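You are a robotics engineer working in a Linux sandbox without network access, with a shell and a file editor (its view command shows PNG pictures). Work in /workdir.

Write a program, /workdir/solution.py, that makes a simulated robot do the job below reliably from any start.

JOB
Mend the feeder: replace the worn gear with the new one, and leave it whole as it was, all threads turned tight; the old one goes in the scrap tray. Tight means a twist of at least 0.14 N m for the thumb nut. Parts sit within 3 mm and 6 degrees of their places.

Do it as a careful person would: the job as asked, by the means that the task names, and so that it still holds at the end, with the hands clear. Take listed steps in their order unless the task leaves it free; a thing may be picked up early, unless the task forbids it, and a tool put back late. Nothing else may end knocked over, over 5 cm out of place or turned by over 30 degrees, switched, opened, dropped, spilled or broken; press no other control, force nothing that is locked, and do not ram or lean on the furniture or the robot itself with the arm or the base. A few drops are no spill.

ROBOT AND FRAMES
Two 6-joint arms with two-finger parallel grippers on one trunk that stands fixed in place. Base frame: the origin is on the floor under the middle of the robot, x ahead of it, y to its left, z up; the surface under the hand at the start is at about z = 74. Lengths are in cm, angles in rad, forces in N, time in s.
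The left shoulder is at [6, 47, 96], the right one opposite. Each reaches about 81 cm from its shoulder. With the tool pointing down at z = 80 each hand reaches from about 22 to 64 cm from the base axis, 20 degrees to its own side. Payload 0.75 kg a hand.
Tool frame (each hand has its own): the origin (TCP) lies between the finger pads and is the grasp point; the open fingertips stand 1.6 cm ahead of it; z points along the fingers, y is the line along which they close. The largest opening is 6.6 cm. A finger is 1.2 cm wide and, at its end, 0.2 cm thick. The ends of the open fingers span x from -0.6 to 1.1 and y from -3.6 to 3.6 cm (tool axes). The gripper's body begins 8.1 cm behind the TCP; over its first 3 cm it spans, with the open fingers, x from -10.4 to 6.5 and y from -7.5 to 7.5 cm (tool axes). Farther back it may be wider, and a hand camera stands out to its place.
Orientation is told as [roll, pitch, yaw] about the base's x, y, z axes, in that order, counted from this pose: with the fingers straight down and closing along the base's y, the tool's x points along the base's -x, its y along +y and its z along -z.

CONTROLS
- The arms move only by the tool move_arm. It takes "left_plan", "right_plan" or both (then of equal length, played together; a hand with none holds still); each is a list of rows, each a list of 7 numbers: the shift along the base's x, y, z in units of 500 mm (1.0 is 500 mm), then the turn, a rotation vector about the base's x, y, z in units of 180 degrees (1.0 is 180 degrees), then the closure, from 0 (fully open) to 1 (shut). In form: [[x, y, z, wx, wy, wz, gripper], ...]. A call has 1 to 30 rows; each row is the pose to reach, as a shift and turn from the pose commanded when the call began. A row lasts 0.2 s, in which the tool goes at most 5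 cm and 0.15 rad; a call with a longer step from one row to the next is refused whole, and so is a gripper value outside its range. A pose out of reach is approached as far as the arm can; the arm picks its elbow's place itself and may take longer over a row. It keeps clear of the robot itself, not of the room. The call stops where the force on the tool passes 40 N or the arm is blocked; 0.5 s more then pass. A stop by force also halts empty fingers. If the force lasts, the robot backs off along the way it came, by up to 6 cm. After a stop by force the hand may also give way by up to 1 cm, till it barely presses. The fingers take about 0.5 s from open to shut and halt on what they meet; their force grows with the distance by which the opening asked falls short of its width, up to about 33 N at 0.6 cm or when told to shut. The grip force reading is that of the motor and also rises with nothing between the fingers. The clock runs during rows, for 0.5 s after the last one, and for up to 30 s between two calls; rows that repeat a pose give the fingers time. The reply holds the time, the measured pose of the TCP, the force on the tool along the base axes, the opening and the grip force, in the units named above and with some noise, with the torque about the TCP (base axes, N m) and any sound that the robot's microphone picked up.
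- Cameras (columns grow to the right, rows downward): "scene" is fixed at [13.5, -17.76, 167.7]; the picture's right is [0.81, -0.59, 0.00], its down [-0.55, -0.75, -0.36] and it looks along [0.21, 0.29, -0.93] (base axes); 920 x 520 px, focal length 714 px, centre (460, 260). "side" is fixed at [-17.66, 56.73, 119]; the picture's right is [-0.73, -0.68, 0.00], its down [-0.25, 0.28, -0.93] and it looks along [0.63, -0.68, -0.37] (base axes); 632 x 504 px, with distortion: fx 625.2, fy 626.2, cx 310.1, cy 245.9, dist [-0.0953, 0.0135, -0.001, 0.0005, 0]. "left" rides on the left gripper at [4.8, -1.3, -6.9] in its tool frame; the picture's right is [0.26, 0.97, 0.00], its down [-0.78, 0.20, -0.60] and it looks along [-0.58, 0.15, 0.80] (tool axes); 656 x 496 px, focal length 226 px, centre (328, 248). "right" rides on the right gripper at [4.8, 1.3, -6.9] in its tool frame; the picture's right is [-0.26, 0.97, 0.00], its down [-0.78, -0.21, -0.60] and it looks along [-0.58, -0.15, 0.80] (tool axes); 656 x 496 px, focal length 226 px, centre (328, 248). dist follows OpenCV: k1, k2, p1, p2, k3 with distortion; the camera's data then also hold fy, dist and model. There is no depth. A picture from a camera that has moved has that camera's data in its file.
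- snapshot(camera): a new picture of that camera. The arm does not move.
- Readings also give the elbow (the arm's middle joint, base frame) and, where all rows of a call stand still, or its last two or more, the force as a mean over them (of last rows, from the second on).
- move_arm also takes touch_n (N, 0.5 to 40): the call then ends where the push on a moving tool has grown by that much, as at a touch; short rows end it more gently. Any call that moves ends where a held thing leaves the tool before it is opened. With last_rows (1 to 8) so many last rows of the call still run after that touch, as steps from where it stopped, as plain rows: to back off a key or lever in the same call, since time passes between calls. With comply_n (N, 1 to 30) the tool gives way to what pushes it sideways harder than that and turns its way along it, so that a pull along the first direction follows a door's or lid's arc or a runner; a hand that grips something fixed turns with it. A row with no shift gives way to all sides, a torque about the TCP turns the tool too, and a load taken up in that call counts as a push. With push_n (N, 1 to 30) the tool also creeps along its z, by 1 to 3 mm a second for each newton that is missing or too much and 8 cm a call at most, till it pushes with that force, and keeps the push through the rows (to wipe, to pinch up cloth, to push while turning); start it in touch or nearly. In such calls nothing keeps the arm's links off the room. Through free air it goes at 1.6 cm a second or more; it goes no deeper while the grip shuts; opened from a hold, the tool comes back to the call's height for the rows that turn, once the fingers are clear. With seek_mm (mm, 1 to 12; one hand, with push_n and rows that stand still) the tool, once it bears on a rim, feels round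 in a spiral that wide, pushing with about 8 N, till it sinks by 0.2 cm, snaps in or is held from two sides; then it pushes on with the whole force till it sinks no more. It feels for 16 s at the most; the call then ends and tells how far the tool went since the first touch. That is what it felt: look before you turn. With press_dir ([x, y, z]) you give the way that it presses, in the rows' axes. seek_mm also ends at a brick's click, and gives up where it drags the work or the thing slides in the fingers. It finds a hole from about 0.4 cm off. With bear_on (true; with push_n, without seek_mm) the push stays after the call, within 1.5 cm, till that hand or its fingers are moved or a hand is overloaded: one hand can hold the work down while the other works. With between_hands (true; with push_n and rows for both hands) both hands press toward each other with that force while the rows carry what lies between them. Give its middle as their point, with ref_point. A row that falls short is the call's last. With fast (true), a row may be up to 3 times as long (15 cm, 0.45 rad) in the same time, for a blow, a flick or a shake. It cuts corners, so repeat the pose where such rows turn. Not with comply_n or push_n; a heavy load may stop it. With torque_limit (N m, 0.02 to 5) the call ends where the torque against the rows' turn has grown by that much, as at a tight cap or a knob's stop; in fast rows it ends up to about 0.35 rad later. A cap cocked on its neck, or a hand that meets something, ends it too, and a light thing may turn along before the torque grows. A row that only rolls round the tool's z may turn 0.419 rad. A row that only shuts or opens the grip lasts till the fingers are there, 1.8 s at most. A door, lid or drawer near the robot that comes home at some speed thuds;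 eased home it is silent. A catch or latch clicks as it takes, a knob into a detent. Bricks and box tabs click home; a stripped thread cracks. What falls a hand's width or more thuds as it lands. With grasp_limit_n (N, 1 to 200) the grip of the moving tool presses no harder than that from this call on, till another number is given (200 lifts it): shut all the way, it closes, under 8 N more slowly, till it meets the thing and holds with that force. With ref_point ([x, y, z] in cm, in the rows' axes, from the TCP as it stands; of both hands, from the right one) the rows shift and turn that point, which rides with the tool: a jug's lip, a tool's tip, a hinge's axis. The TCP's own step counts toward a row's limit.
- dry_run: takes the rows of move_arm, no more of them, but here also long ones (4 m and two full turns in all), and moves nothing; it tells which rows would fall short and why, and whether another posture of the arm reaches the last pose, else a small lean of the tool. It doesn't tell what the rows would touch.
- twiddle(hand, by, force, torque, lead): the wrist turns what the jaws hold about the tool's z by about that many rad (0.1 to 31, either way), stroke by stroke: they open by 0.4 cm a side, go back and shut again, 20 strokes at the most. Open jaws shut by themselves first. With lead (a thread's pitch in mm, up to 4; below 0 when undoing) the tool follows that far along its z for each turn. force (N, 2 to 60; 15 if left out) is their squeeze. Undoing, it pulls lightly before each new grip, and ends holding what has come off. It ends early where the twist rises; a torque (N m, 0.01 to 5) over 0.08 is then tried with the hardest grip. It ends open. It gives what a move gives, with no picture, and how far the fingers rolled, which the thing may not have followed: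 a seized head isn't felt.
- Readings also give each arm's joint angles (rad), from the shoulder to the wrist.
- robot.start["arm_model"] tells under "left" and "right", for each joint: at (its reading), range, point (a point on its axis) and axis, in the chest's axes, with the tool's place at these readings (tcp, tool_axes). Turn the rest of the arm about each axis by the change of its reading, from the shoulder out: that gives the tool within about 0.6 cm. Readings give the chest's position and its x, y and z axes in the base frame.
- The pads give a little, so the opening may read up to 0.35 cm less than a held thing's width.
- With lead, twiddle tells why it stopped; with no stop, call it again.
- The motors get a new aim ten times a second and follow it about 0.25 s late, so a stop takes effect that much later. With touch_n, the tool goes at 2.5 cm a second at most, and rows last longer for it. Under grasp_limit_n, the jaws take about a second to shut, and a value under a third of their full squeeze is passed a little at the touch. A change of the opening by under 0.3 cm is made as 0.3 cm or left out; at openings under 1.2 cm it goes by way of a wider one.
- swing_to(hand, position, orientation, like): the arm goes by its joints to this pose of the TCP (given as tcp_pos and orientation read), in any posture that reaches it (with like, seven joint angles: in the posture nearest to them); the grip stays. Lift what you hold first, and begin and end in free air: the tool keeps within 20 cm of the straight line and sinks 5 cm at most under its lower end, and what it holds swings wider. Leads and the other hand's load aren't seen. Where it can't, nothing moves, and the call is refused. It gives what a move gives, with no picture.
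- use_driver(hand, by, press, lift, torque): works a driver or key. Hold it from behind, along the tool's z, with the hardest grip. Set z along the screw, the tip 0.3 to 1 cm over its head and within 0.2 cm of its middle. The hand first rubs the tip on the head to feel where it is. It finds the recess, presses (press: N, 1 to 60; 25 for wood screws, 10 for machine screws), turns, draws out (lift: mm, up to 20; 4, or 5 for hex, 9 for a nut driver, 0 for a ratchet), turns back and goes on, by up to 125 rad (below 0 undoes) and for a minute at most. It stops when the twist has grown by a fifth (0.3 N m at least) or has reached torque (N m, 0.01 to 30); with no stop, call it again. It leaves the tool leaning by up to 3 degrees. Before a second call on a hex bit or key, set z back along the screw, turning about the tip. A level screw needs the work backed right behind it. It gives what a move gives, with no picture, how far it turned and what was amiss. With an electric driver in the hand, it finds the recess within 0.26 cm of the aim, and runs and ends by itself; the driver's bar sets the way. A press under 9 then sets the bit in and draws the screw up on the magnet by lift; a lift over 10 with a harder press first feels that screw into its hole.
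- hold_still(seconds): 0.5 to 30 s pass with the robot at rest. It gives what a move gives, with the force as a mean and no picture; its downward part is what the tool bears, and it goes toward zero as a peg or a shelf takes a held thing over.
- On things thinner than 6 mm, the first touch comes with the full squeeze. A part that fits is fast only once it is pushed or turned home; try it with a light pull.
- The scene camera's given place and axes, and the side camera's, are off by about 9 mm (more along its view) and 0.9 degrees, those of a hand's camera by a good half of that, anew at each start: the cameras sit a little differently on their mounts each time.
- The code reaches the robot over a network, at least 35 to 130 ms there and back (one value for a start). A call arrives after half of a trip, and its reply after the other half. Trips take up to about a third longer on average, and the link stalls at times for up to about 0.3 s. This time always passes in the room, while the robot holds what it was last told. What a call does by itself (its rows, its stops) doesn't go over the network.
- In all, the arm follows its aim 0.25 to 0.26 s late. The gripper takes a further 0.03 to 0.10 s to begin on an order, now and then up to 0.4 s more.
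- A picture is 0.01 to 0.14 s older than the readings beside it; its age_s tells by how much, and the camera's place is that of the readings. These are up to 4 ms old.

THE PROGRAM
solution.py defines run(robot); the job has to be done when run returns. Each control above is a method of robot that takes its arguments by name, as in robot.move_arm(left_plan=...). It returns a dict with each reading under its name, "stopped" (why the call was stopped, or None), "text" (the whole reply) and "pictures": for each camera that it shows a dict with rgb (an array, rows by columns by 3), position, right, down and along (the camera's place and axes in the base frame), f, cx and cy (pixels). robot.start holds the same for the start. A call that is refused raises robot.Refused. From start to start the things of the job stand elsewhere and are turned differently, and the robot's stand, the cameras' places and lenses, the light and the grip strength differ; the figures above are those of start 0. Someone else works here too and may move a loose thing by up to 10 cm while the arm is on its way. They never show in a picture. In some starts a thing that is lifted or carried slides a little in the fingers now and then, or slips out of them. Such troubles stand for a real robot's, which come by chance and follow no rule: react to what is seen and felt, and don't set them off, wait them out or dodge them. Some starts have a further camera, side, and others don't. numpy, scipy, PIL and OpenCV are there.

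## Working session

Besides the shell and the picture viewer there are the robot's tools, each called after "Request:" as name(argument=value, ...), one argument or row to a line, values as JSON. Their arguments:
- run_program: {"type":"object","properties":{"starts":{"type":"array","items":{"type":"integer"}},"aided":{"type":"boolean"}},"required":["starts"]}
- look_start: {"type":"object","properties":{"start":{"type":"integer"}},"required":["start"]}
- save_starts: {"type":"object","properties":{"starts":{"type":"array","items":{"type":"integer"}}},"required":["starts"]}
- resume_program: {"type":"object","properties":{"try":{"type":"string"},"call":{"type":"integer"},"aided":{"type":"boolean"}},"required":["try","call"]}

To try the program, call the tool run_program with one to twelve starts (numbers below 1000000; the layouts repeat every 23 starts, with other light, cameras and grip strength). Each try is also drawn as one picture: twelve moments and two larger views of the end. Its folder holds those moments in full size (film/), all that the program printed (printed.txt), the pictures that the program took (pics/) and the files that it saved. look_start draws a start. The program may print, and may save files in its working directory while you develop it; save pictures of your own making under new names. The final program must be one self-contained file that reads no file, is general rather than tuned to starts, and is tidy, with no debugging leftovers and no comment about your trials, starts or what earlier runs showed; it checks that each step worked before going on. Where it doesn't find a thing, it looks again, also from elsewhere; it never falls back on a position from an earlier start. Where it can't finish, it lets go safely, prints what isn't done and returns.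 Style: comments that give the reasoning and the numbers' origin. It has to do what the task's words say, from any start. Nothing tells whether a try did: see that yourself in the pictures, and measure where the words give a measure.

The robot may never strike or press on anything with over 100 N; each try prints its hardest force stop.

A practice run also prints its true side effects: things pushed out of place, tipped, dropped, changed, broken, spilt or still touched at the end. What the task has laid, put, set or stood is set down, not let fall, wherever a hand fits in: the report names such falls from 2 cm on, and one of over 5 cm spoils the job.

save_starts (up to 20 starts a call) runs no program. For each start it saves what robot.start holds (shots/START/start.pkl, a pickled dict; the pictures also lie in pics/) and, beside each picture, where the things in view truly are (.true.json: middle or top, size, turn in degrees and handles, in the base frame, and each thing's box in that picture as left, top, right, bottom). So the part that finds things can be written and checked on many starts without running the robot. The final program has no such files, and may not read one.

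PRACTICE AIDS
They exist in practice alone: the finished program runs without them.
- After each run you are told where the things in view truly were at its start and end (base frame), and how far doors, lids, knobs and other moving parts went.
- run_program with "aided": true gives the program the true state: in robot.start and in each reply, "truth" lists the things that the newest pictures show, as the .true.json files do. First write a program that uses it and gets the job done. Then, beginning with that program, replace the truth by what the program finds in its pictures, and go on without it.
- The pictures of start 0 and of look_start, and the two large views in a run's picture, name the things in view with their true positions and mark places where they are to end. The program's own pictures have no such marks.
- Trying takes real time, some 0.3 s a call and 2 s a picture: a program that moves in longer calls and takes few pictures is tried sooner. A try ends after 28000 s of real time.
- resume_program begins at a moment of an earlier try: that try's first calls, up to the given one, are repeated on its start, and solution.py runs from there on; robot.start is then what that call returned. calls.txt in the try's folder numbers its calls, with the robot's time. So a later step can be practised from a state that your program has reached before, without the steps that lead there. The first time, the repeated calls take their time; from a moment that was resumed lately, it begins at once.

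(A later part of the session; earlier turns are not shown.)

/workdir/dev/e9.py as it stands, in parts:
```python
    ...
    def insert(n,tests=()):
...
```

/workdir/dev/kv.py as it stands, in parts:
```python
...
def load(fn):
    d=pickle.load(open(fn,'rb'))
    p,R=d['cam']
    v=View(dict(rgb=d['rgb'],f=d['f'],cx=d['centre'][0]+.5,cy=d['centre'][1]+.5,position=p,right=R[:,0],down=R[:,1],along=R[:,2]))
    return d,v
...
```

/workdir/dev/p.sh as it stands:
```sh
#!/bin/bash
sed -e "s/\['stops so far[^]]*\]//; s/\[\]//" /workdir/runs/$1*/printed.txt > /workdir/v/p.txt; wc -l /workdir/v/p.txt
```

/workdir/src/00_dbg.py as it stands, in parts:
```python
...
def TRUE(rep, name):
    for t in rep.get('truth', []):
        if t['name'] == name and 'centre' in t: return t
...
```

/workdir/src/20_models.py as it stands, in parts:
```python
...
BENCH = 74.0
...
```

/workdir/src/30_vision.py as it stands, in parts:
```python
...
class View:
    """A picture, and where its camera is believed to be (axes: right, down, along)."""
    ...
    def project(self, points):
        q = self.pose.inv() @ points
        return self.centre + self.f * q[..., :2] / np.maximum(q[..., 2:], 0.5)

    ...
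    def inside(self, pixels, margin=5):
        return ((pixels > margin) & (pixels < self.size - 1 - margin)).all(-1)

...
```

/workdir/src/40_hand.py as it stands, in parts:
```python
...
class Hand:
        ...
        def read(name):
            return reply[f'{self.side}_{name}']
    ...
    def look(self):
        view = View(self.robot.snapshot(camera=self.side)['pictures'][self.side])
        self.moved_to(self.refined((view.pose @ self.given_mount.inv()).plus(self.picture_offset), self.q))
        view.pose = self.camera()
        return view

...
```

View /workdir/v/s0.png

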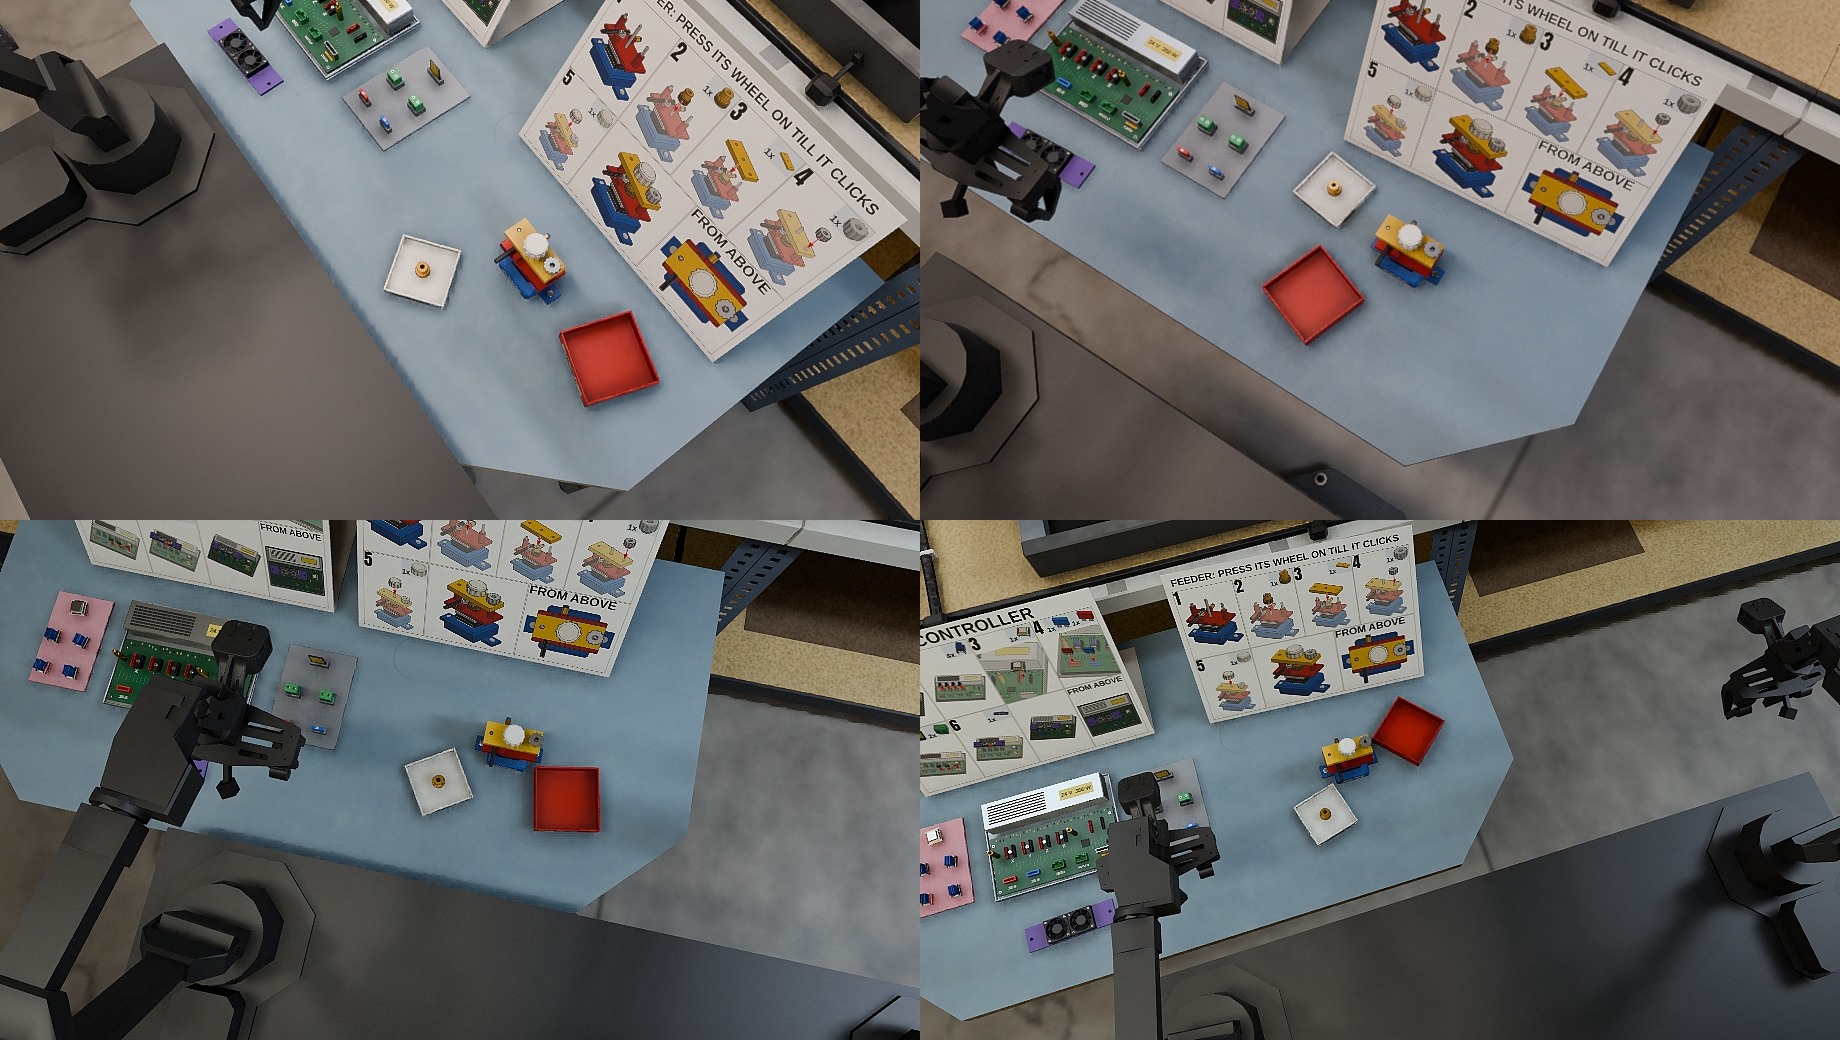

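View /workdir/v/s1.png

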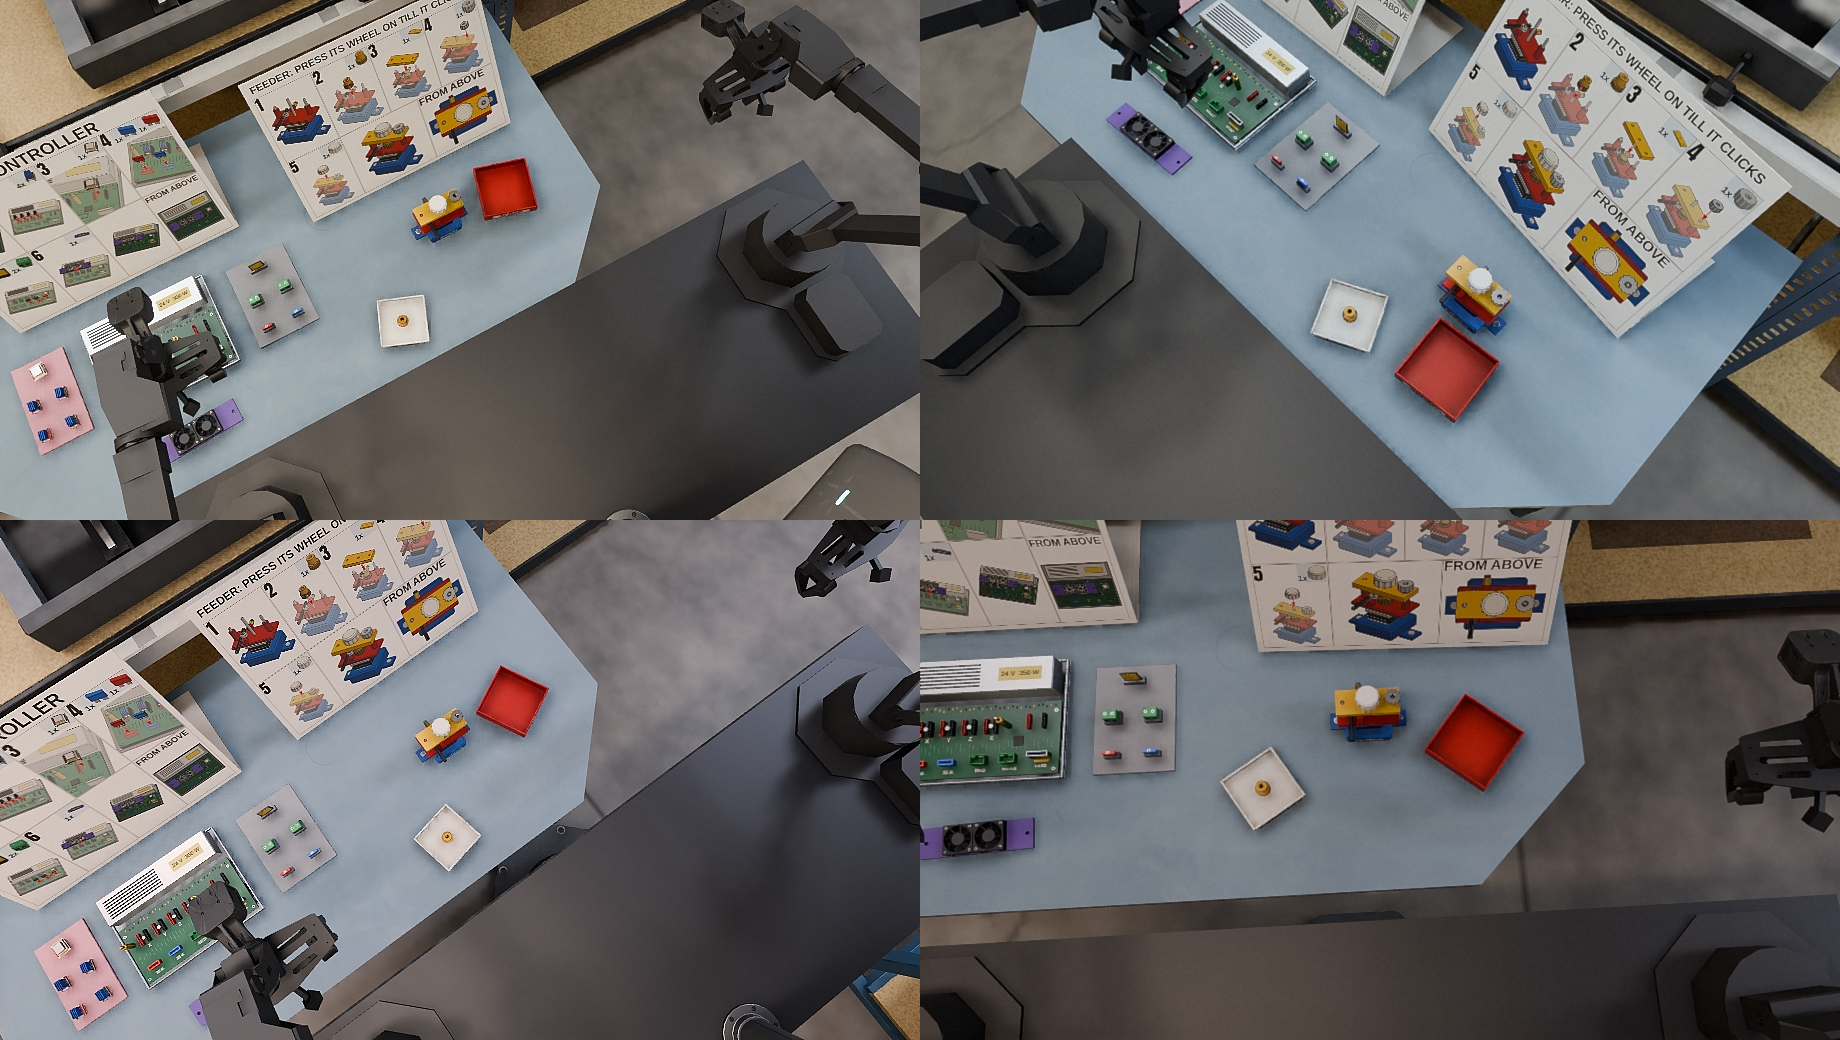

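View /workdir/v/s2.png

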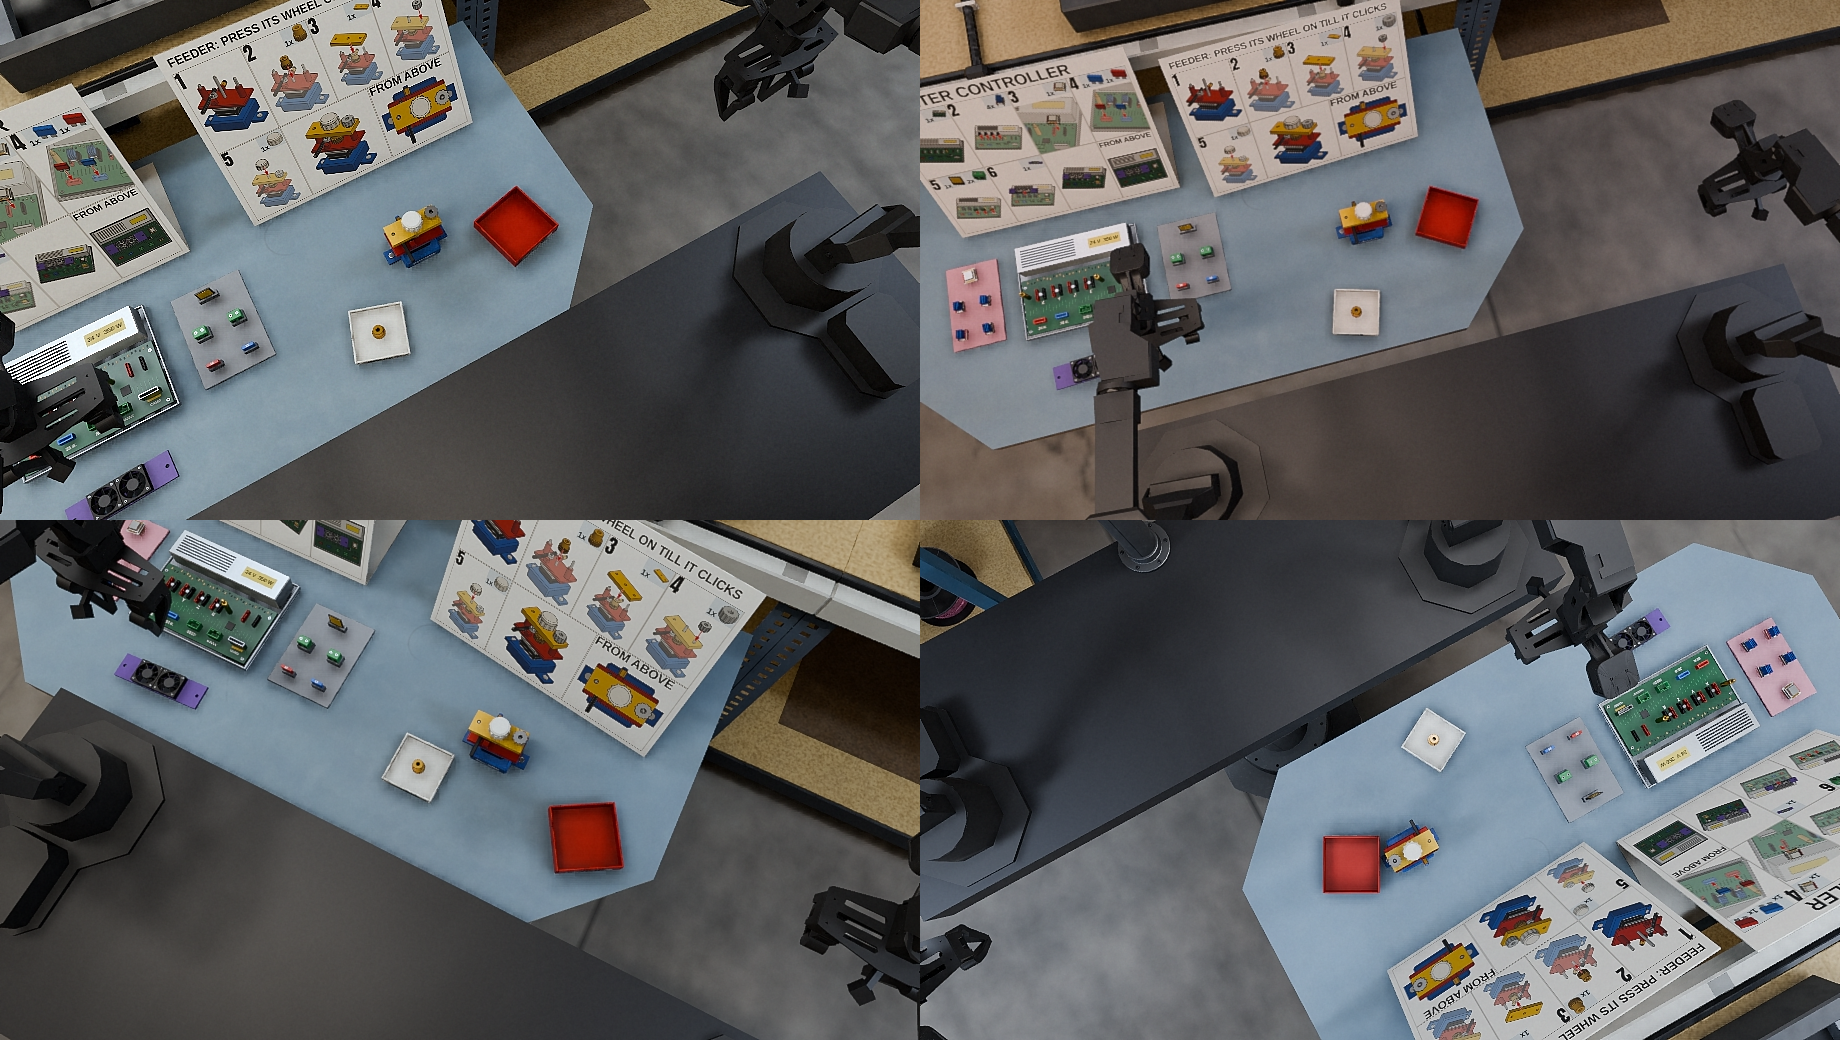

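```bash
cd /workdir && cat > dev/s1.py <<'E'
import sys,pickle,numpy as np,cv2
exec(''.join(open('/workdir/src/'+f).read() for f in ['00_dbg.py','10_geometry.py','20_models.py','30_vision.py']))
def scenes():
    for i in range(12):
        yield (i,)+pickle.load(open(f'/workdir/runs/013_start{i}/scene.pkl','rb'))
def T(t,n): return TRUE(dict(truth=t),n)
if __name__=='__main__':
  for i,p,t in scenes():
    v=View(p); F=np.array(T(t,'feed wheel')['centre']); F[2]=74
    im=cv2.GaussianBlur(v.rgb,(0,0),1.5)
    def col(P):
        u=v.project(np.array(P,float)).round().astype(int); 
        if not v.inside(u,1): return None
        c=im[u[1],u[0]]; s=c.sum(); return f'{s/3:3.0f} {(c[2]-c[0])/s:5.2f} {(2*c[1]-c[0]-c[2])/s:5.2f}'
    d=np.array(T(t,'spares dish')['centre'])
    print(i,'| bench',col(F+[3,21,0]),'|',col(F+[-15,-18,0]),'|',col(F+[8,-21,0]),'| stand',col(F+[-1,33,.5]),'| floor',col(F+[0,-35,0]),'| dish',col(d+[2.5,0,0]),'| wheel',col(F+[0,0,10]),'| deck',col([10,0,80]))
E
python3 dev/s1.py; python3 - <<'E'
import pickle
s=pickle.load(open('/workdir/shots/0/start.pkl','rb'))
print(s.keys()); print(s['text'][:1500])
E
```

```text
0 | bench 162  0.04  0.01 | 160  0.04  0.01 | 154  0.05  0.00 | stand 155  0.00 -0.01 | floor  88 -0.01 -0.01 | dish 200 -0.02 -0.00 | wheel 209 -0.02 -0.00 | deck  99 -0.04 -0.01
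1 | bench 141  0.05  0.01 | 144  0.05  0.00 | 140  0.06 -0.00 | stand 142 -0.00 -0.01 | floor  82 -0.02 -0.02 | dish 189 -0.02 -0.00 | wheel 202 -0.02 -0.00 | deck None
2 | bench 125  0.09  0.02 | 125  0.10  0.03 | 138  0.09  0.02 | stand  97  0.03  0.00 | floor 104  0.01  0.01 | dish 163 -0.00  0.01 | wheel 189  0.00  0.01 | deck  50  0.02  0.00
3 | bench 132  0.08  0.03 | 119  0.07  0.03 | 137  0.09  0.03 | stand 131  0.04 -0.00 | floor  88 -0.01  0.01 | dish 164 -0.01  0.02 | wheel  81 -0.25  0.11 | deck  41  0.01  0.00
dict_keys(['stopped', 'text', 'time_s', 'left_tcp_pos', 'left_orientation', 'left_wrist_force', 'left_wrist_torque', 'left_width', 'left_grip_force', 'left_joint angles', 'left_elbow', 'right_tcp_pos', 'right_orientation', 'right_wrist_force', 'right_wrist_torque', 'right_width', 'right_grip_force', 'right_joint angles', 'right_elbow', 'chest position', 'chest axes', 'pictures', 'arm_model'])
time_s: 0.0
left_tcp_pos: [26.12, 12.67, 109.36]
left_orientation: [0.018, 0.011, -0.002]
left_wrist_force: [-0.9, -0.2, 0.0]
left_wrist_torque: [-0.02, 0.0, 0.01]
left_width: 6.59
left_grip_force: 0.0
left_joint angles: [1.04, 0.157, 0.0, 1.258, 0.002, 1.747, 1.037]
left_elbow: [11.4, 37.89, 124.7]
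right_tcp_pos: [33.44, -11.29, 103.92]
right_orientation: [-0.017, 0.012, 0.005]
right_wrist_force: [0.1, -0.7, 1.2]
right_wrist_torque: [0.0, 0.01, -0.04]
right_width: 6.59
right_grip_force: 0.1
right_joint angles: [0.916, 0.335, 0.0, 1.185, 0.0, 1.644, 0.911]
right_elbow: [15.4, -34.71, 122.41]
chest position: [0.01, 0.01, 96.0]
chest axes: [[1.0, 0.0, 0.0], [0.0, 1.0, 0.0], [0.0, 0.0, 1.0]]Traceback (most recent call last):
  File "/workdir/dev/s1.py", line 15, in <module>
    d=np.array(T(t,'spares dish')['centre'])
               ~~~~~~~~~~~~~~~~~~^^^^^^^^^^
TypeError: 'NoneType' object is not subscriptable
```

```bash
cd /workdir && sed -i "s/T(t,'spares dish')/T(t,'new gear')/" dev/s1.py && python3 dev/s1.py; python3 - <<'E'
import pickle
for i in (4,5): print([(x['name']) for x in pickle.load(open(f'/workdir/runs/013_start{i}/scene.pkl','rb'))[1]])
E
```

```text
0 | bench 162  0.04  0.01 | 160  0.04  0.01 | 154  0.05  0.00 | stand 155  0.00 -0.01 | floor  88 -0.01 -0.01 | dish 200 -0.02 -0.00 | wheel 209 -0.02 -0.00 | deck  99 -0.04 -0.01
1 | bench 141  0.05  0.01 | 144  0.05  0.00 | 140  0.06 -0.00 | stand 142 -0.00 -0.01 | floor  82 -0.02 -0.02 | dish 189 -0.02 -0.01 | wheel 202 -0.02 -0.00 | deck None
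2 | bench 125  0.09  0.02 | 125  0.10  0.03 | 138  0.09  0.02 | stand  97  0.03  0.00 | floor 104  0.01  0.01 | dish 164 -0.00  0.01 | wheel 189  0.00  0.01 | deck  50  0.02  0.00
3 | bench 132  0.08  0.03 | 119  0.07  0.03 | 137  0.09  0.03 | stand 131  0.04 -0.00 | floor  88 -0.01  0.01 | dish 166 -0.01  0.01 | wheel  81 -0.25  0.11 | deck  41  0.01  0.00
4 | bench 161  0.04  0.01 | 167  0.04  0.01 | 151  0.05  0.01 | stand 156 -0.01 -0.00 | floor  91 -0.05 -0.00 | dish 205 -0.03  0.00 | wheel 218 -0.02  0.00 | deck  76 -0.05 -0.01
5 | bench 150  0.08  0.01 | 163  0.07  0.01 | 167  0.07  0.01 | stand 149  0.04 -0.00 | floor  95  0.01  0.00 | dish 196  0.01  0.01 | wheel 210  0.01  0.01 | deck  83 -0.01  0.00
6 | bench 164  0.04 -0.00 | 152  0.05 -0.01 | 163  0.05 -0.01 | stand 163 -0.00 -0.02 | floor 107 -0.01 -0.03 | dish 207 -0.02 -0.01 | wheel 148 -0.26  0.06 | deck  73 -0.01 -0.03
7 | bench 131  0.04  0.00 | 126  0.05  0.00 | 115  0.06  0.00 | stand 135 -0.01 -0.02 | floor  69 -0.04 -0.02 | dish 178 -0.03 -0.01 | wheel 184 -0.02 -0.01 | deck  67 -0.07 -0.02
8 | bench 149  0.07  0.02 | 150  0.07  0.02 | 147  0.08  0.02 | stand 144  0.02 -0.00 | floor  84 -0.02  0.01 | dish 192 -0.01  0.01 | wheel 148 -0.16  0.07 | deck  60 -0.02 -0.01
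9 | bench 132  0.05  0.00 | 123  0.04  0.00 | 137  0.06  0.00 | stand 118 -0.01 -0.03 | floor  77 -0.04 -0.03 | dish 160 -0.04 -0.01 | wheel 121 -0.22  0.05 | deck  54 -0.04 -0.04
10 | bench 138  0.08  0.01 | 137  0.09  0.01 | 136  0.10  0.02 | stand 138  0.16 -0.03 | floor  78 -0.00 -0.00 | dish 178 -0.00  0.01 | wheel 166 -0.00  0.01 | deck  69 -0.02 -0.00
11 | bench 157  0.08  0.01 | 154  0.08  0.01 | 168  0.08  0.00 | stand 152  0.04 -0.01 | floor 102  0.01 -0.00 | dish 202  0.01  0.00 | wheel 141 -0.12  0.05 | deck  56  0.05 -0.02
['new gear', 'feeder cover', 'thumb nut', 'feed wheel', 'worn gear', 'scrap tray', 'fan bridge', 'red fuse', 'blue fuse', 'terminal block', 'printer controller', 'terminal block', 'module stand', 'memory card', 'stepper driver', 'stepper driver']
['new gear', 'feeder cover', 'thumb nut', 'feed wheel', 'worn gear', 'scrap tray', 'red fuse', 'blue fuse', 'terminal block', 'fan bridge', 'terminal block', 'module stand', 'memory card', 'printer controller', 'spares dish', 'stepper driver']
```

```bash
cd /workdir && cat > dev/s2.py <<'E'
import sys; sys.path.insert(0,'/workdir/dev')
from s1 import *
CELL=0.25
GRID=np.stack(np.meshgrid(np.arange(12,80,CELL),np.arange(-45,50,CELL),[BENCH],indexing='ij'),-1)[:,:,0]
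def disc(d): 
    n=int(d/CELL)|1
    return cv2.getStructuringElement(cv2.MORPH_ELLIPSE,(n,n))
ims=[]
for i,p,t in scenes():
    v=View(p); u=v.project(GRID).astype('f4')
    top=cv2.remap(cv2.GaussianBlur(v.rgb,(0,0),1.0),u[...,0],u[...,1],cv2.INTER_LINEAR)
    s=top.sum(-1)+1; look=np.stack([(top[...,2]-top[...,0])/s,(2*top[...,1]-top[...,0]-top[...,2])/s,np.log(s)],-1)
    mid=(abs(GRID[...,0]-40)<10)&(abs(GRID[...,1]-5)<20)
    ref=np.median(look[mid],0)
    bare=(abs(look-ref)<[0.03,0.025,0.45]).all(-1).astype('u1')
    bare=cv2.morphologyEx(bare,cv2.MORPH_OPEN,disc(1))
    n,lab=cv2.connectedComponents(bare); k=np.bincount(lab[mid&(bare>0)]).argmax(); bare=(lab==k).astype('u1')
    op=cv2.morphologyEx(np.pad(bare,60),cv2.MORPH_CLOSE,disc(26))[60:-60,60:-60]
    im=top.copy(); im[bare>0]=im[bare>0]*0.6+np.array([0,100,0]); im[op==0]*=0.45
    im=np.ascontiguousarray(im[::-1,::-1]).astype('u1'); cv2.putText(im,str(i),(4,14),0,0.5,(255,255,0),1); ims.append(im)
cv2.imwrite('/workdir/v/a.png',np.vstack([np.hstack(ims[i:i+4]) for i in range(0,12,4)])[...,::-1])
E
python3 dev/s2.py
```

```text
(no output)
```

View /workdir/v/a.png

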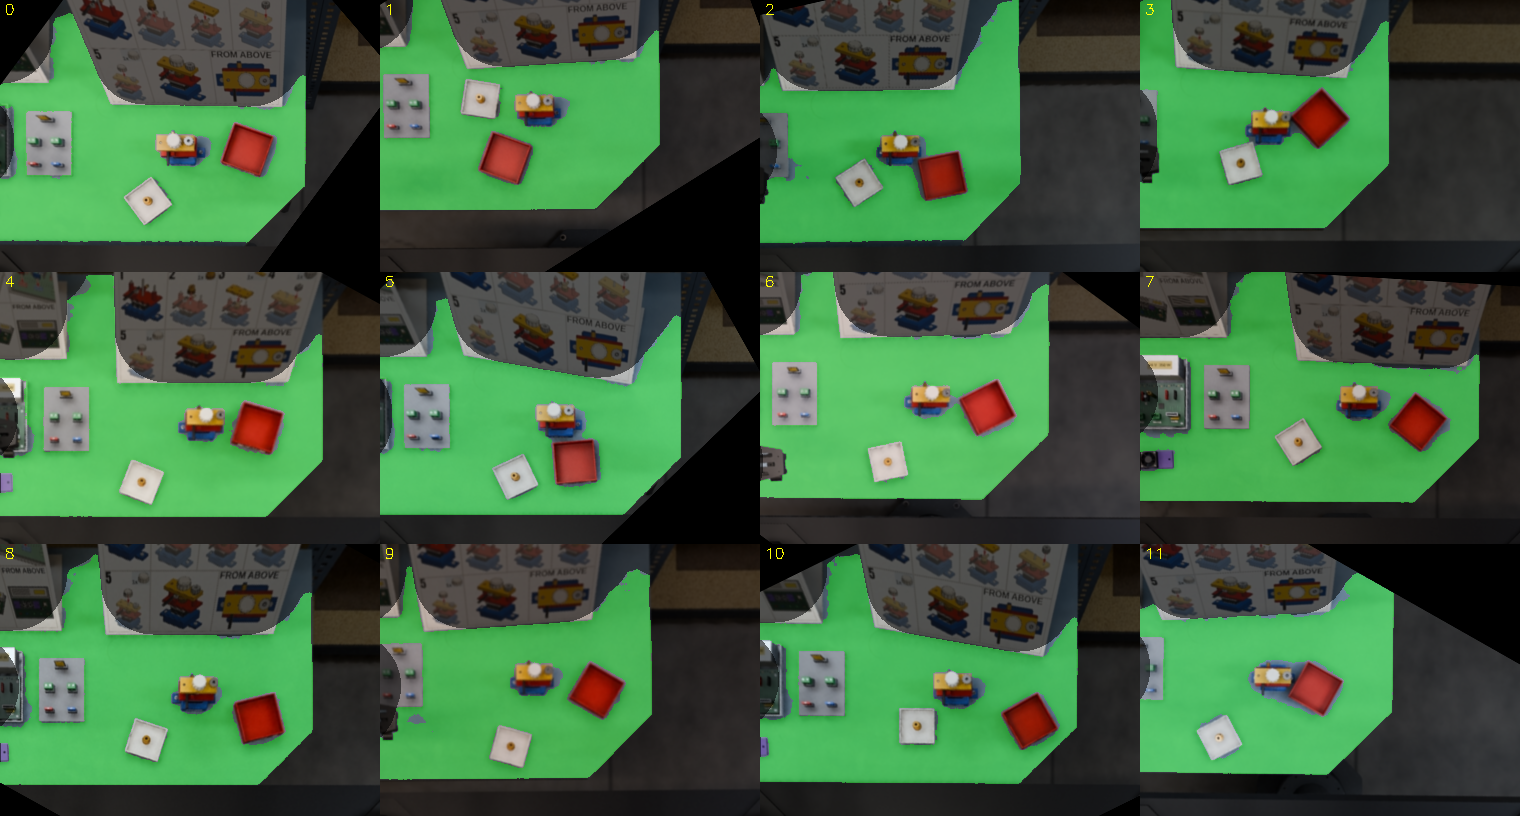

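```bash
cd /workdir && dev/p.sh 011 && tail -42 v/p.txt | cut -c1-150; grep -n "pull" v/p.txt | cut -c1-150 | head -12; grep -n "^held\|^part" v/p.txt | cut -c1-120 | head -50
```

```text
700 /workdir/v/p.txt
TEST wheel (-0.2, 0)
  at t 774.40 p [-0.11  0.05  8.64] lean [ 0.08 -0.18] B 0.93 F [ 4.9 -2.1  1.7] Tz -0.13 w 3.07 lead [ 15. -51. 107. -10. -93.  10.] 
   t t 775.30 p [-0.11  0.05  8.62] lean [ 0.07 -0.17] B 2.58 F [ 5.  -2.5  3.4] Tz -0.09 w 3.07 lead [ 15. -48. 109. -10. -98.  10.] 
   true wheel (array([0. , 0. , 9.5]), -89.0, 2)
fixed left 6 0.93 0.98 224 [-0.02  0.03  0.01] [-0.36 -0.17 -0.02]
held wheel 0.69 40 [-0.24  0.02  1.71] [-0.1  -0.46 -0.08]
   c t 783.80 p [-0.07  0.05  9.09] lean [ 0.82 -0.57] B 5.89 F [-5.1  6.5  4.6] Tz -0.08 w 3.07 lead [   8.  -41.  105.  -13. -101.    8.] 
   c t 784.50 p [-0.07 -0.03  8.62] lean [ 0.73 -0.56] B 2.95 F [0.3 0.8 2.9] Tz -0.07 w 3.07 lead [   9.  -48.  104.  -13. -100.    7.] 
   c t 785.40 p [-0.05 -0.    8.45] lean [ 0.62 -0.63] B 3.51 F [ 3.4 -2.2  4.1] Tz -0.01 w 3.07 lead [  10.  -52.  106.  -11. -105.    9.] 
   c t 786.10 p [-0.05 -0.    8.44] lean [ 0.6  -0.73] B 4.57 F [ 2.9 -0.1  4.9] Tz -0.04 w 3.07 lead [  11.  -55.  111.   -9. -116.   10.] 
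   c t 787.00 p [-0.03 -0.02  8.44] lean [ 0.51 -0.61] B 7.57 F [-0.9  2.8  7.2] Tz -0.14 w 3.07 lead [  13.  -57.  113.   -9. -122.    8.] 
   c t 787.80 p [-0.03 -0.01  8.41] lean [ 0.23 -0.43] B 9.10 F [ 5.2 -1.3  9.8] Tz -0.06 w 3.07 lead [  14.  -52.  104.   -7. -119.    8.] 
   c t 788.60 p [-0.02 -0.03  8.42] lean [ 0.23 -0.43] B 7.07 F [-10.1  11.8   4.8] Tz -0.09 w 3.07 lead [  15.  -48.   96.   -7. -115.   10.] 
   c t 789.40 p [-0.02 -0.03  8.42] lean [ 0.24 -0.43] B 7.57 F [-11.4  14.4   4.9] Tz -0.05 w 3.07 lead [  17.  -43.   87.   -7. -110.    9.] 
TEST wheel (0, -0.25)
  at t 789.40 p [-0.02 -0.03  8.42] lean [ 0.24 -0.43] B 7.57 F [-11.4  14.4   4.9] Tz -0.05 w 3.07 lead [  17.  -43.   87.   -7. -110.    9.] 
   t t 790.20 p [-0.03 -0.02  8.42] lean [ 0.23 -0.52] B 9.91 F [-10.8  13.5   7.4] Tz -0.06 w 3.07 lead [  16.  -41.   91.   -5. -118.    9.] 
   true wheel (array([0. , 0. , 9.3]), -89.0, 2)
fixed left 6 0.93 0.98 221 [-0.   -0.01  0.02] [-0.29 -0.18  0.01]
held wheel 0.63 38 [-0.24  0.01  1.69] [-0.11 -0.65 -0.04]
   s t 797.70 p [-0.11  0.09  9.11] lean [ 0.92 -0.32] B 4.53 F [ 1.8 -0.5  4.8] Tz -0.02 w 3.10 lead [  3. -36. 107. -12. -99.   2.] 
   c t 798.50 p [-0.09  0.06  8.5 ] lean [ 0.9  -0.19] B 0.97 F [ 5.2 -4.6  2. ] Tz -0.07 w 3.07 lead [  4. -47. 107. -17. -94.   5.] 
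   c t 799.30 p [-0.08  0.05  8.48] lean [ 0.61 -0.47] B 2.78 F [ 0.5 -1.7  3. ] Tz -0.05 w 3.07 lead [   3.  -51.  114.  -14. -103.    7.] 
   c t 800.10 p [-0.08  0.04  8.41] lean [ 0.35 -0.28] B 4.93 F [ 8.3 -7.8  6.6] Tz -0.03 w 3.07 lead [   3.  -50.  110.  -14. -101.   10.] 
   c t 800.90 p [-0.07  0.02  8.42] lean [ 0.34 -0.28] B 5.78 F [-0.1  0.7  5.7] Tz -0.02 w 3.07 lead [   2.  -48.  107.  -14. -100.   10.] 
   c t 801.80 p [-0.07  0.02  8.43] lean [ 0.34 -0.28] B 5.46 F [-1.2  1.3  5.2] Tz -0.01 w 3.07 lead [  2. -46. 103. -14. -98.   9.] 
   c t 802.60 p [-0.09  0.03  8.46] lean [ 0.39 -0.34] B 4.38 F [-8.   6.1  2.9] Tz 0.02 w 3.07 lead [  1. -45. 101. -14. -99.   9.] 
   c t 803.40 p [-0.07  0.02  8.46] lean [ 0.31 -0.28] B 4.38 F [ 0.  -0.2  4.4] Tz -0.14 w 3.07 lead [   1.  -46.  103.  -13. -103.    8.] 
   c t 804.20 p [-0.05  0.    8.46] lean [ 0.3  -0.28] B 4.32 F [-6.9  7.7  2.8] Tz -0.08 w 3.07 lead [   1.  -45.  102.  -13. -102.    8.] 
   s t 805.10 p [-0.03  0.01  8.32] lean [ 0.39 -0.42] B 20.35 F [-8.3  6.8 18.8] Tz 0.02 w 3.07 lead [   0.  -15.  108.  -13. -110.    5.] ['heard: s
   true wheel (array([0. , 0. , 9.2]), -89.0, 2)
  press t 806.00 p [-0.03  0.02  8.32] lean [ 0.37 -0.42] B 21.32 F [-3.1  1.9 20.8] Tz 0.05 w 3.07 lead [   0.  -12.  109.  -12. -114.    7.] 
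  press t 806.80 p [-0.03  0.01  8.31] lean [ 0.38 -0.37] B 22.12 F [-1.5  0.6 21.9] Tz -0.01 w 3.10 lead [   1.  -10.  112.  -13. -118.    8.] 
  press t 807.60 p [-0.03 -0.01  8.29] lean [ 0.28 -0.32] B 25.47 F [-2.5  2.1 25. ] Tz 0.00 w 3.10 lead [   0.   -7.  112.  -13. -119.    7.] 
  press t 808.40 p [-0.02 -0.02  8.29] lean [ 0.29 -0.27] B 25.68 F [-4.1  2.5 25. ] Tz 0.01 w 3.10 lead [   0.   -4.  114.  -14. -123.    8.] 
  press t 809.20 p [-0.04 -0.01  8.24] lean [ 0.33 -0.24] B 27.97 F [-5.   3.5 27.1] Tz 0.02 w 3.10 lead [   1.   -2.  115.  -14. -127.    6.] 
  press t 810.00 p [-0.03 -0.03  8.21] lean [ 0.24 -0.15] B 28.88 F [-6.1  4.5 27.8] Tz -0.01 w 3.10 lead [   0.    1.  114.  -14. -127.    8.] 
  press t 810.80 p [-0.04 -0.08  8.02] lean [ 0.12 -0.02] B 28.17 F [-4.2  2.5 27.5] Tz 0.00 w 3.10 lead [  -0.    3.  111.  -15. -123.    8.] 
  press t 811.60 p [-0.04 -0.1   7.98] lean [0.12 0.03] B 30.02 F [-6.8  5.5 28.8] Tz 0.02 w 3.10 lead [  -0.    5.  112.  -16. -125.    8.] 
   true wheel (array([0. , 0. , 9.2]), -89.0, 0)
open t 813.90 p [ 0.08 -0.09  8.45] lean [ 2.84 -3.02] B -2.72 F [-5.47  4.65 -3.74] Tz -0.03 w 4.40 lead [   2.  -78.  108.   -9. -102.    1.] 
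fixed left 6 0.89 0.98 208 [0.07 0.01 0.02] [-0.09  0.12  0.25]
18:  pull t 26.90 p [ 0.01 -0.    8.39] lean [ 0. -0.] B 2.20 F [ 4.2 -1.3  2.8] Tz -0.12 w 3.07 lead [  5. -14.  -8.   3.   7.  -0.] 
19:  pull t 27.70 p [ 0.01 -0.    8.39] lean [ 0.01 -0.01] B -1.70 F [ 3.4 -0.2 -1.3] Tz -0.11 w 3.07 lead [  5. -18. -11.   3.  14.  -0.] 
20:  pull t 28.50 p [0.01 0.   8.4 ] lean [ 0.   -0.06] B -4.83 F [ 1.9 -0.2 -4.6] Tz -0.09 w 3.07 lead [  5. -21. -14.   4.  20.  -1.] 
21:  pull t 29.30 p [-0.   0.   8.4] lean [ 0.01 -0.07] B -8.46 F [ 0.   1.4 -8.6] Tz -0.09 w 3.07 lead [  4. -25. -18.   4.  28.  -1.] 
22:  pull t 30.10 p [-0.01  0.    8.4 ] lean [ 0.11 -0.07] B -12.29 F [ -0.3   0.8 -12.4] Tz -0.07 w 3.07 lead [  5. -29. -20.   3.  33.  -0.] 
23:  pull t 30.90 p [-0.01  0.01  8.4 ] lean [ 0.15 -0.16] B -14.96 F [ -1.5   1.7 -15.3] Tz -0.06 w 3.07 lead [  5. -34. -22.   4.  37.  -1.] 
24:  pull t 31.70 p [-0.01  0.05  8.92] lean [ 0.33 -0.36] B -8.65 F [ 5.1 -4.2 -7.6] Tz -0.08 w 3.07 lead [  5. -34. -13.   4.  24.  -1.] ['heard: po
29:held wheel 0.75 43 [0.02 0.   1.79] [-0.09  0.14 -0.05]
39:part wheel 0.89 0.84 48 [-10.14  -2.86  -0.03]
104:held nut 0.77 72 [-0.11  0.01  2.16] [ 0.04 -0.47  0.  ]
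115:part nut 0.79 0.77 71 [-9.04  2.94 -0.08]
138:held cover 0.98 186 [-0.08 -0.    1.86] [-0.03 -0.13  0.12]
147:part cover 1.00 0.93 156 [ 0.19 11.84 -0.02]
175:held worn 1.00 27 [-0.16  0.03  2.81] [-0.08 -3.17 -0.01]
184:part worn 0.80 1.00 39 [-14.98  -1.3   -0.  ]
187:part new 1.00 0.96 48 [-14.98   9.66   0.38]
194:part new 1.00 0.92 57 [-14.96   9.63   0.39]
205:held new 0.88 37 [-0.14  0.03  2.77] [ 0.22 -2.85  0.04]
207:held new 0.86 36 [-0.15  0.02  2.79] [-0.16 -0.3   0.02]
214:held new 0.90 38 [-0.13  0.03  2.78] [-0.12  0.42 -0.01]
229:held new 0.90 37 [-0.14  0.03  2.79] [-0.08 -0.18 -0.04]
239:held new 0.90 38 [-0.14  0.04  2.79] [-0.16 -0.2  -0.03]
258:held new 0.93 38 [-0.14  0.04  2.79] [-0.18  0.02 -0.03]
274:held new 0.95 41 [-0.12  0.05  2.77] [-0.24  0.31 -0.03]
311:part cover 1.00 0.95 162 [ 0.19 11.89  0.  ]
318:part cover 0.99 0.91 179 [ 0.18 11.89 -0.01]
331:held cover 0.98 191 [ 0.11 -0.    1.69] [ 0.23 -0.26 -0.29]
333:held cover 0.97 192 [ 0.11 -0.    1.69] [ 0.18  0.01 -0.06]
339:held cover 0.98 193 [ 0.11 -0.    1.68] [-0.1  -0.03  0.02]
350:held cover 0.97 192 [ 0.11 -0.    1.69] [ 0.06 -0.03 -0.01]
361:held cover 0.97 192 [ 0.11 -0.    1.69] [-0.03  0.01 -0.01]
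371:held cover 0.97 192 [ 0.11 -0.    1.69] [ 0.02 -0.01 -0.  ]
388:held cover 0.97 192 [ 0.11 -0.    1.69] [-0.04  0.02  0.01]
411:part nut 0.80 0.76 70 [-9.01  2.93 -0.12]
418:part nut 0.80 0.78 84 [-9.03  2.9  -0.15]
429:held nut 0.71 67 [-0.1   0.02  1.98] [ 0.1  -0.06  0.02]
431:held nut 0.74 68 [-0.12  0.03  1.99] [-0.12 -0.37 -0.03]
436:held nut 0.75 70 [-0.12  0.03  1.98] [-0.16 -0.36  0.01]
449:held nut 0.71 64 [-0.14  0.04  2.01] [-0.21 -0.1  -0.01]
462:held nut 0.70 64 [-0.17  0.04  2.04] [-0.23 -0.82 -0.01]
474:held nut 0.73 67 [-0.19  0.05  2.06] [-0.01 -0.84  0.03]
488:held nut 0.65 61 [-0.21  0.04  2.08] [-0.19 -1.09 -0.03]
597:part wheel 0.97 0.81 43 [-10.13  -2.84  -0.09]
603:part wheel 0.83 0.82 56 [-10.14  -2.8   -0.08]
616:held wheel 0.79 48 [-0.23  0.01  1.77] [-0.11  0.03 -0.02]
618:held wheel 0.77 47 [-0.22  0.01  1.76] [ 0.03  0.15 -0.13]
621:held wheel 0.70 42 [-0.21 -0.    1.76] [-0.06 -0.42 -0.12]
636:held wheel 0.77 43 [-0.19  0.01  1.73] [ 0.01  0.16 -0.08]
650:held wheel 0.73 41 [-0.19  0.01  1.7 ] [-0.1  -0.39 -0.05]
664:held wheel 0.69 40 [-0.24  0.02  1.71] [-0.1  -0.46 -0.08]
678:held wheel 0.63 38 [-0.24  0.01  1.69] [-0.11 -0.65 -0.04]
```

```bash
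cd /workdir && dev/p.sh 012 && grep -n "^tighten" v/p.txt | cut -c1-70 | awk '{printf "%s/%s/%s  ", $2,$6,$9} END{print ""}'; grep -n "^undo" v/p.txt | awk '{printf "%s/%s/%s  ", $2,$6,$9} END{print ""}'; grep -n "true nut" v/p.txt | cut -c1-80; tail -5 runs/012_start6/printed.txt | cut -c1-300
```

```text
347 /workdir/v/p.txt
-0.014/0.25/None  -0.032/0.25/None  -0.051/0.28/None  -0.072/0.31/-74.00  -0.090/0.31/None  -0.108/0.30/None  -0.132/0.34/None  -0.149/0.27/-76.00  -0.167/0.32/None  -0.191/0.32/None  -0.206/0.29/None  -0.235/0.26/-76.00  -0.251/0.26/None  -0.268/0.31/None  -0.293/0.31/None  -0.311/0.33/-77.00  -0.328/0.33/None  -0.350/0.34/None  -0.367/0.34/None  -0.390/0.36/-79.00  -0.406/0.39/None  -0.428/0.38/None  -0.451/0.37/None  -0.463/0.39/-81.00  -0.486/0.42/None  -0.507/0.45/None  -0.528/0.44/None  -0.542/0.42/-83.00  -0.568/0.41/None  -0.582/0.43/None  -0.608/0.37/None  -0.627/0.41/-84.00  -0.649/0.35/None  -0.674/0.15/None  -0.695/0.23/None  -0.714/0.22/-85.00  -0.733/0.25/None  -0.751/0.24/None  -0.768/0.34/None  -0.787/0.36/-85.00  -0.806/0.35/None  -0.826/0.36/None  -0.847/0.38/None  -0.862/0.39/-86.00  -0.887/0.39/None  -0.904/0.37/None  -0.932/0.12/None  -0.949/0.19/-86.00  
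0.011/-0.25/None  0.033/-0.25/None  0.054/-0.24/None  0.073/-0.20/-86.00  0.092/-0.23/None  0.113/-0.19/None  0.133/-0.16/None  0.152/-0.16/-82.00  0.173/-0.15/None  0.194/-0.18/None  0.213/-0.13/None  0.235/-0.13/-77.00  0.003/-0.27/None  0.023/-0.28/None  0.039/-0.34/None  0.062/-0.38/-99.00  0.080/-0.31/None  0.101/-0.29/None  0.122/-0.35/None  0.138/-0.34/-98.00  0.162/-0.37/None  0.179/-0.31/None  0.207/-0.28/None  0.225/-0.28/-97.00  0.010/-0.10/None  0.027/-0.12/None  0.046/-0.10/None  0.067/-0.13/-17.00  0.083/-0.11/None  0.104/-0.07/None  0.127/-0.10/None  0.149/-0.12/-12.00  0.167/-0.11/None  0.190/-0.14/None  0.211/-0.10/None  0.232/-0.08/-7.00  0.017/-0.18/None  0.034/-0.20/None  0.053/-0.19/None  0.073/-0.15/-65.00  0.092/-0.17/None  0.115/-0.16/None  0.134/-0.10/None  0.153/-0.12/-61.00  0.176/-0.13/None  0.196/-0.14/None  0.218/-0.08/None  0.236/-0.14/-56.00  0.006/-0.24/None  0.023/-0.29/None  0.047/-0.24/None  0.064/-0.22/-69.00  0.087/-0.18/None  0.106/-0.20/None  0.126/-0.17/None  0.148/-0.15/-64.00  0.169/-0.12/None  0.188/-0.13/None  0.210/-0.10/None  0.230/-0.13/-60.00  0.008/-0.27/None  0.033/-0.30/None  0.052/-0.28/None  0.073/-0.26/-85.00  0.092/-0.27/None  0.113/-0.21/None  0.140/-0.05/None  0.156/-0.17/-85.00  0.177/-0.20/None  0.191/-0.24/None  0.212/-0.30/None  0.232/-0.22/-85.00  0.251/-0.30/None  0.268/-0.29/None  0.285/-0.30/None  0.308/-0.35/-84.00  
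60:   true nut (array([ 0. , -3.3,  8.7]), -90.0, 0)
73:   true nut (array([ 0. , -3.3,  8.7]), 66.0, 0)
88:   true nut (array([ 0. , -3.3,  8.7]), -99.0, 0)
115:   true nut (array([ 0. , -3.3,  8.7]), 43.0, 0)
131:   true nut (array([ 0. , -3.3,  8.7]), -21.0, 0)
158:   true nut (array([ 0. , -3.3,  8.7]), 135.0, 0)
174:   true nut (array([ 0. , -3.3,  8.7]), -69.0, 0)
200:   true nut (array([ 0. , -3.3,  8.7]), 87.0, 0)
216:   true nut (array([ 0. , -3.3,  8.7]), -73.0, 0)
243:   true nut (array([ 0. , -3.3,  8.7]), 83.0, 0)
258:   true nut (array([ 0. , -3.3,  8.7]), -70.0, 0)
320:   true nut (array([ 0. , -3.3,  8.7]), -86.0, 0)
undo 0.232 lead 0.015 Tz -0.22 w 2.05 -85.00 []
undo 0.251 lead 0.016 Tz -0.30 w 2.05 None []
undo 0.268 lead 0.019 Tz -0.29 w 2.05 None []
undo 0.285 lead 0.022 Tz -0.30 w 2.05 None []
undo 0.308 lead 0.019 Tz -0.35 w 2.05 -84.00 []
```

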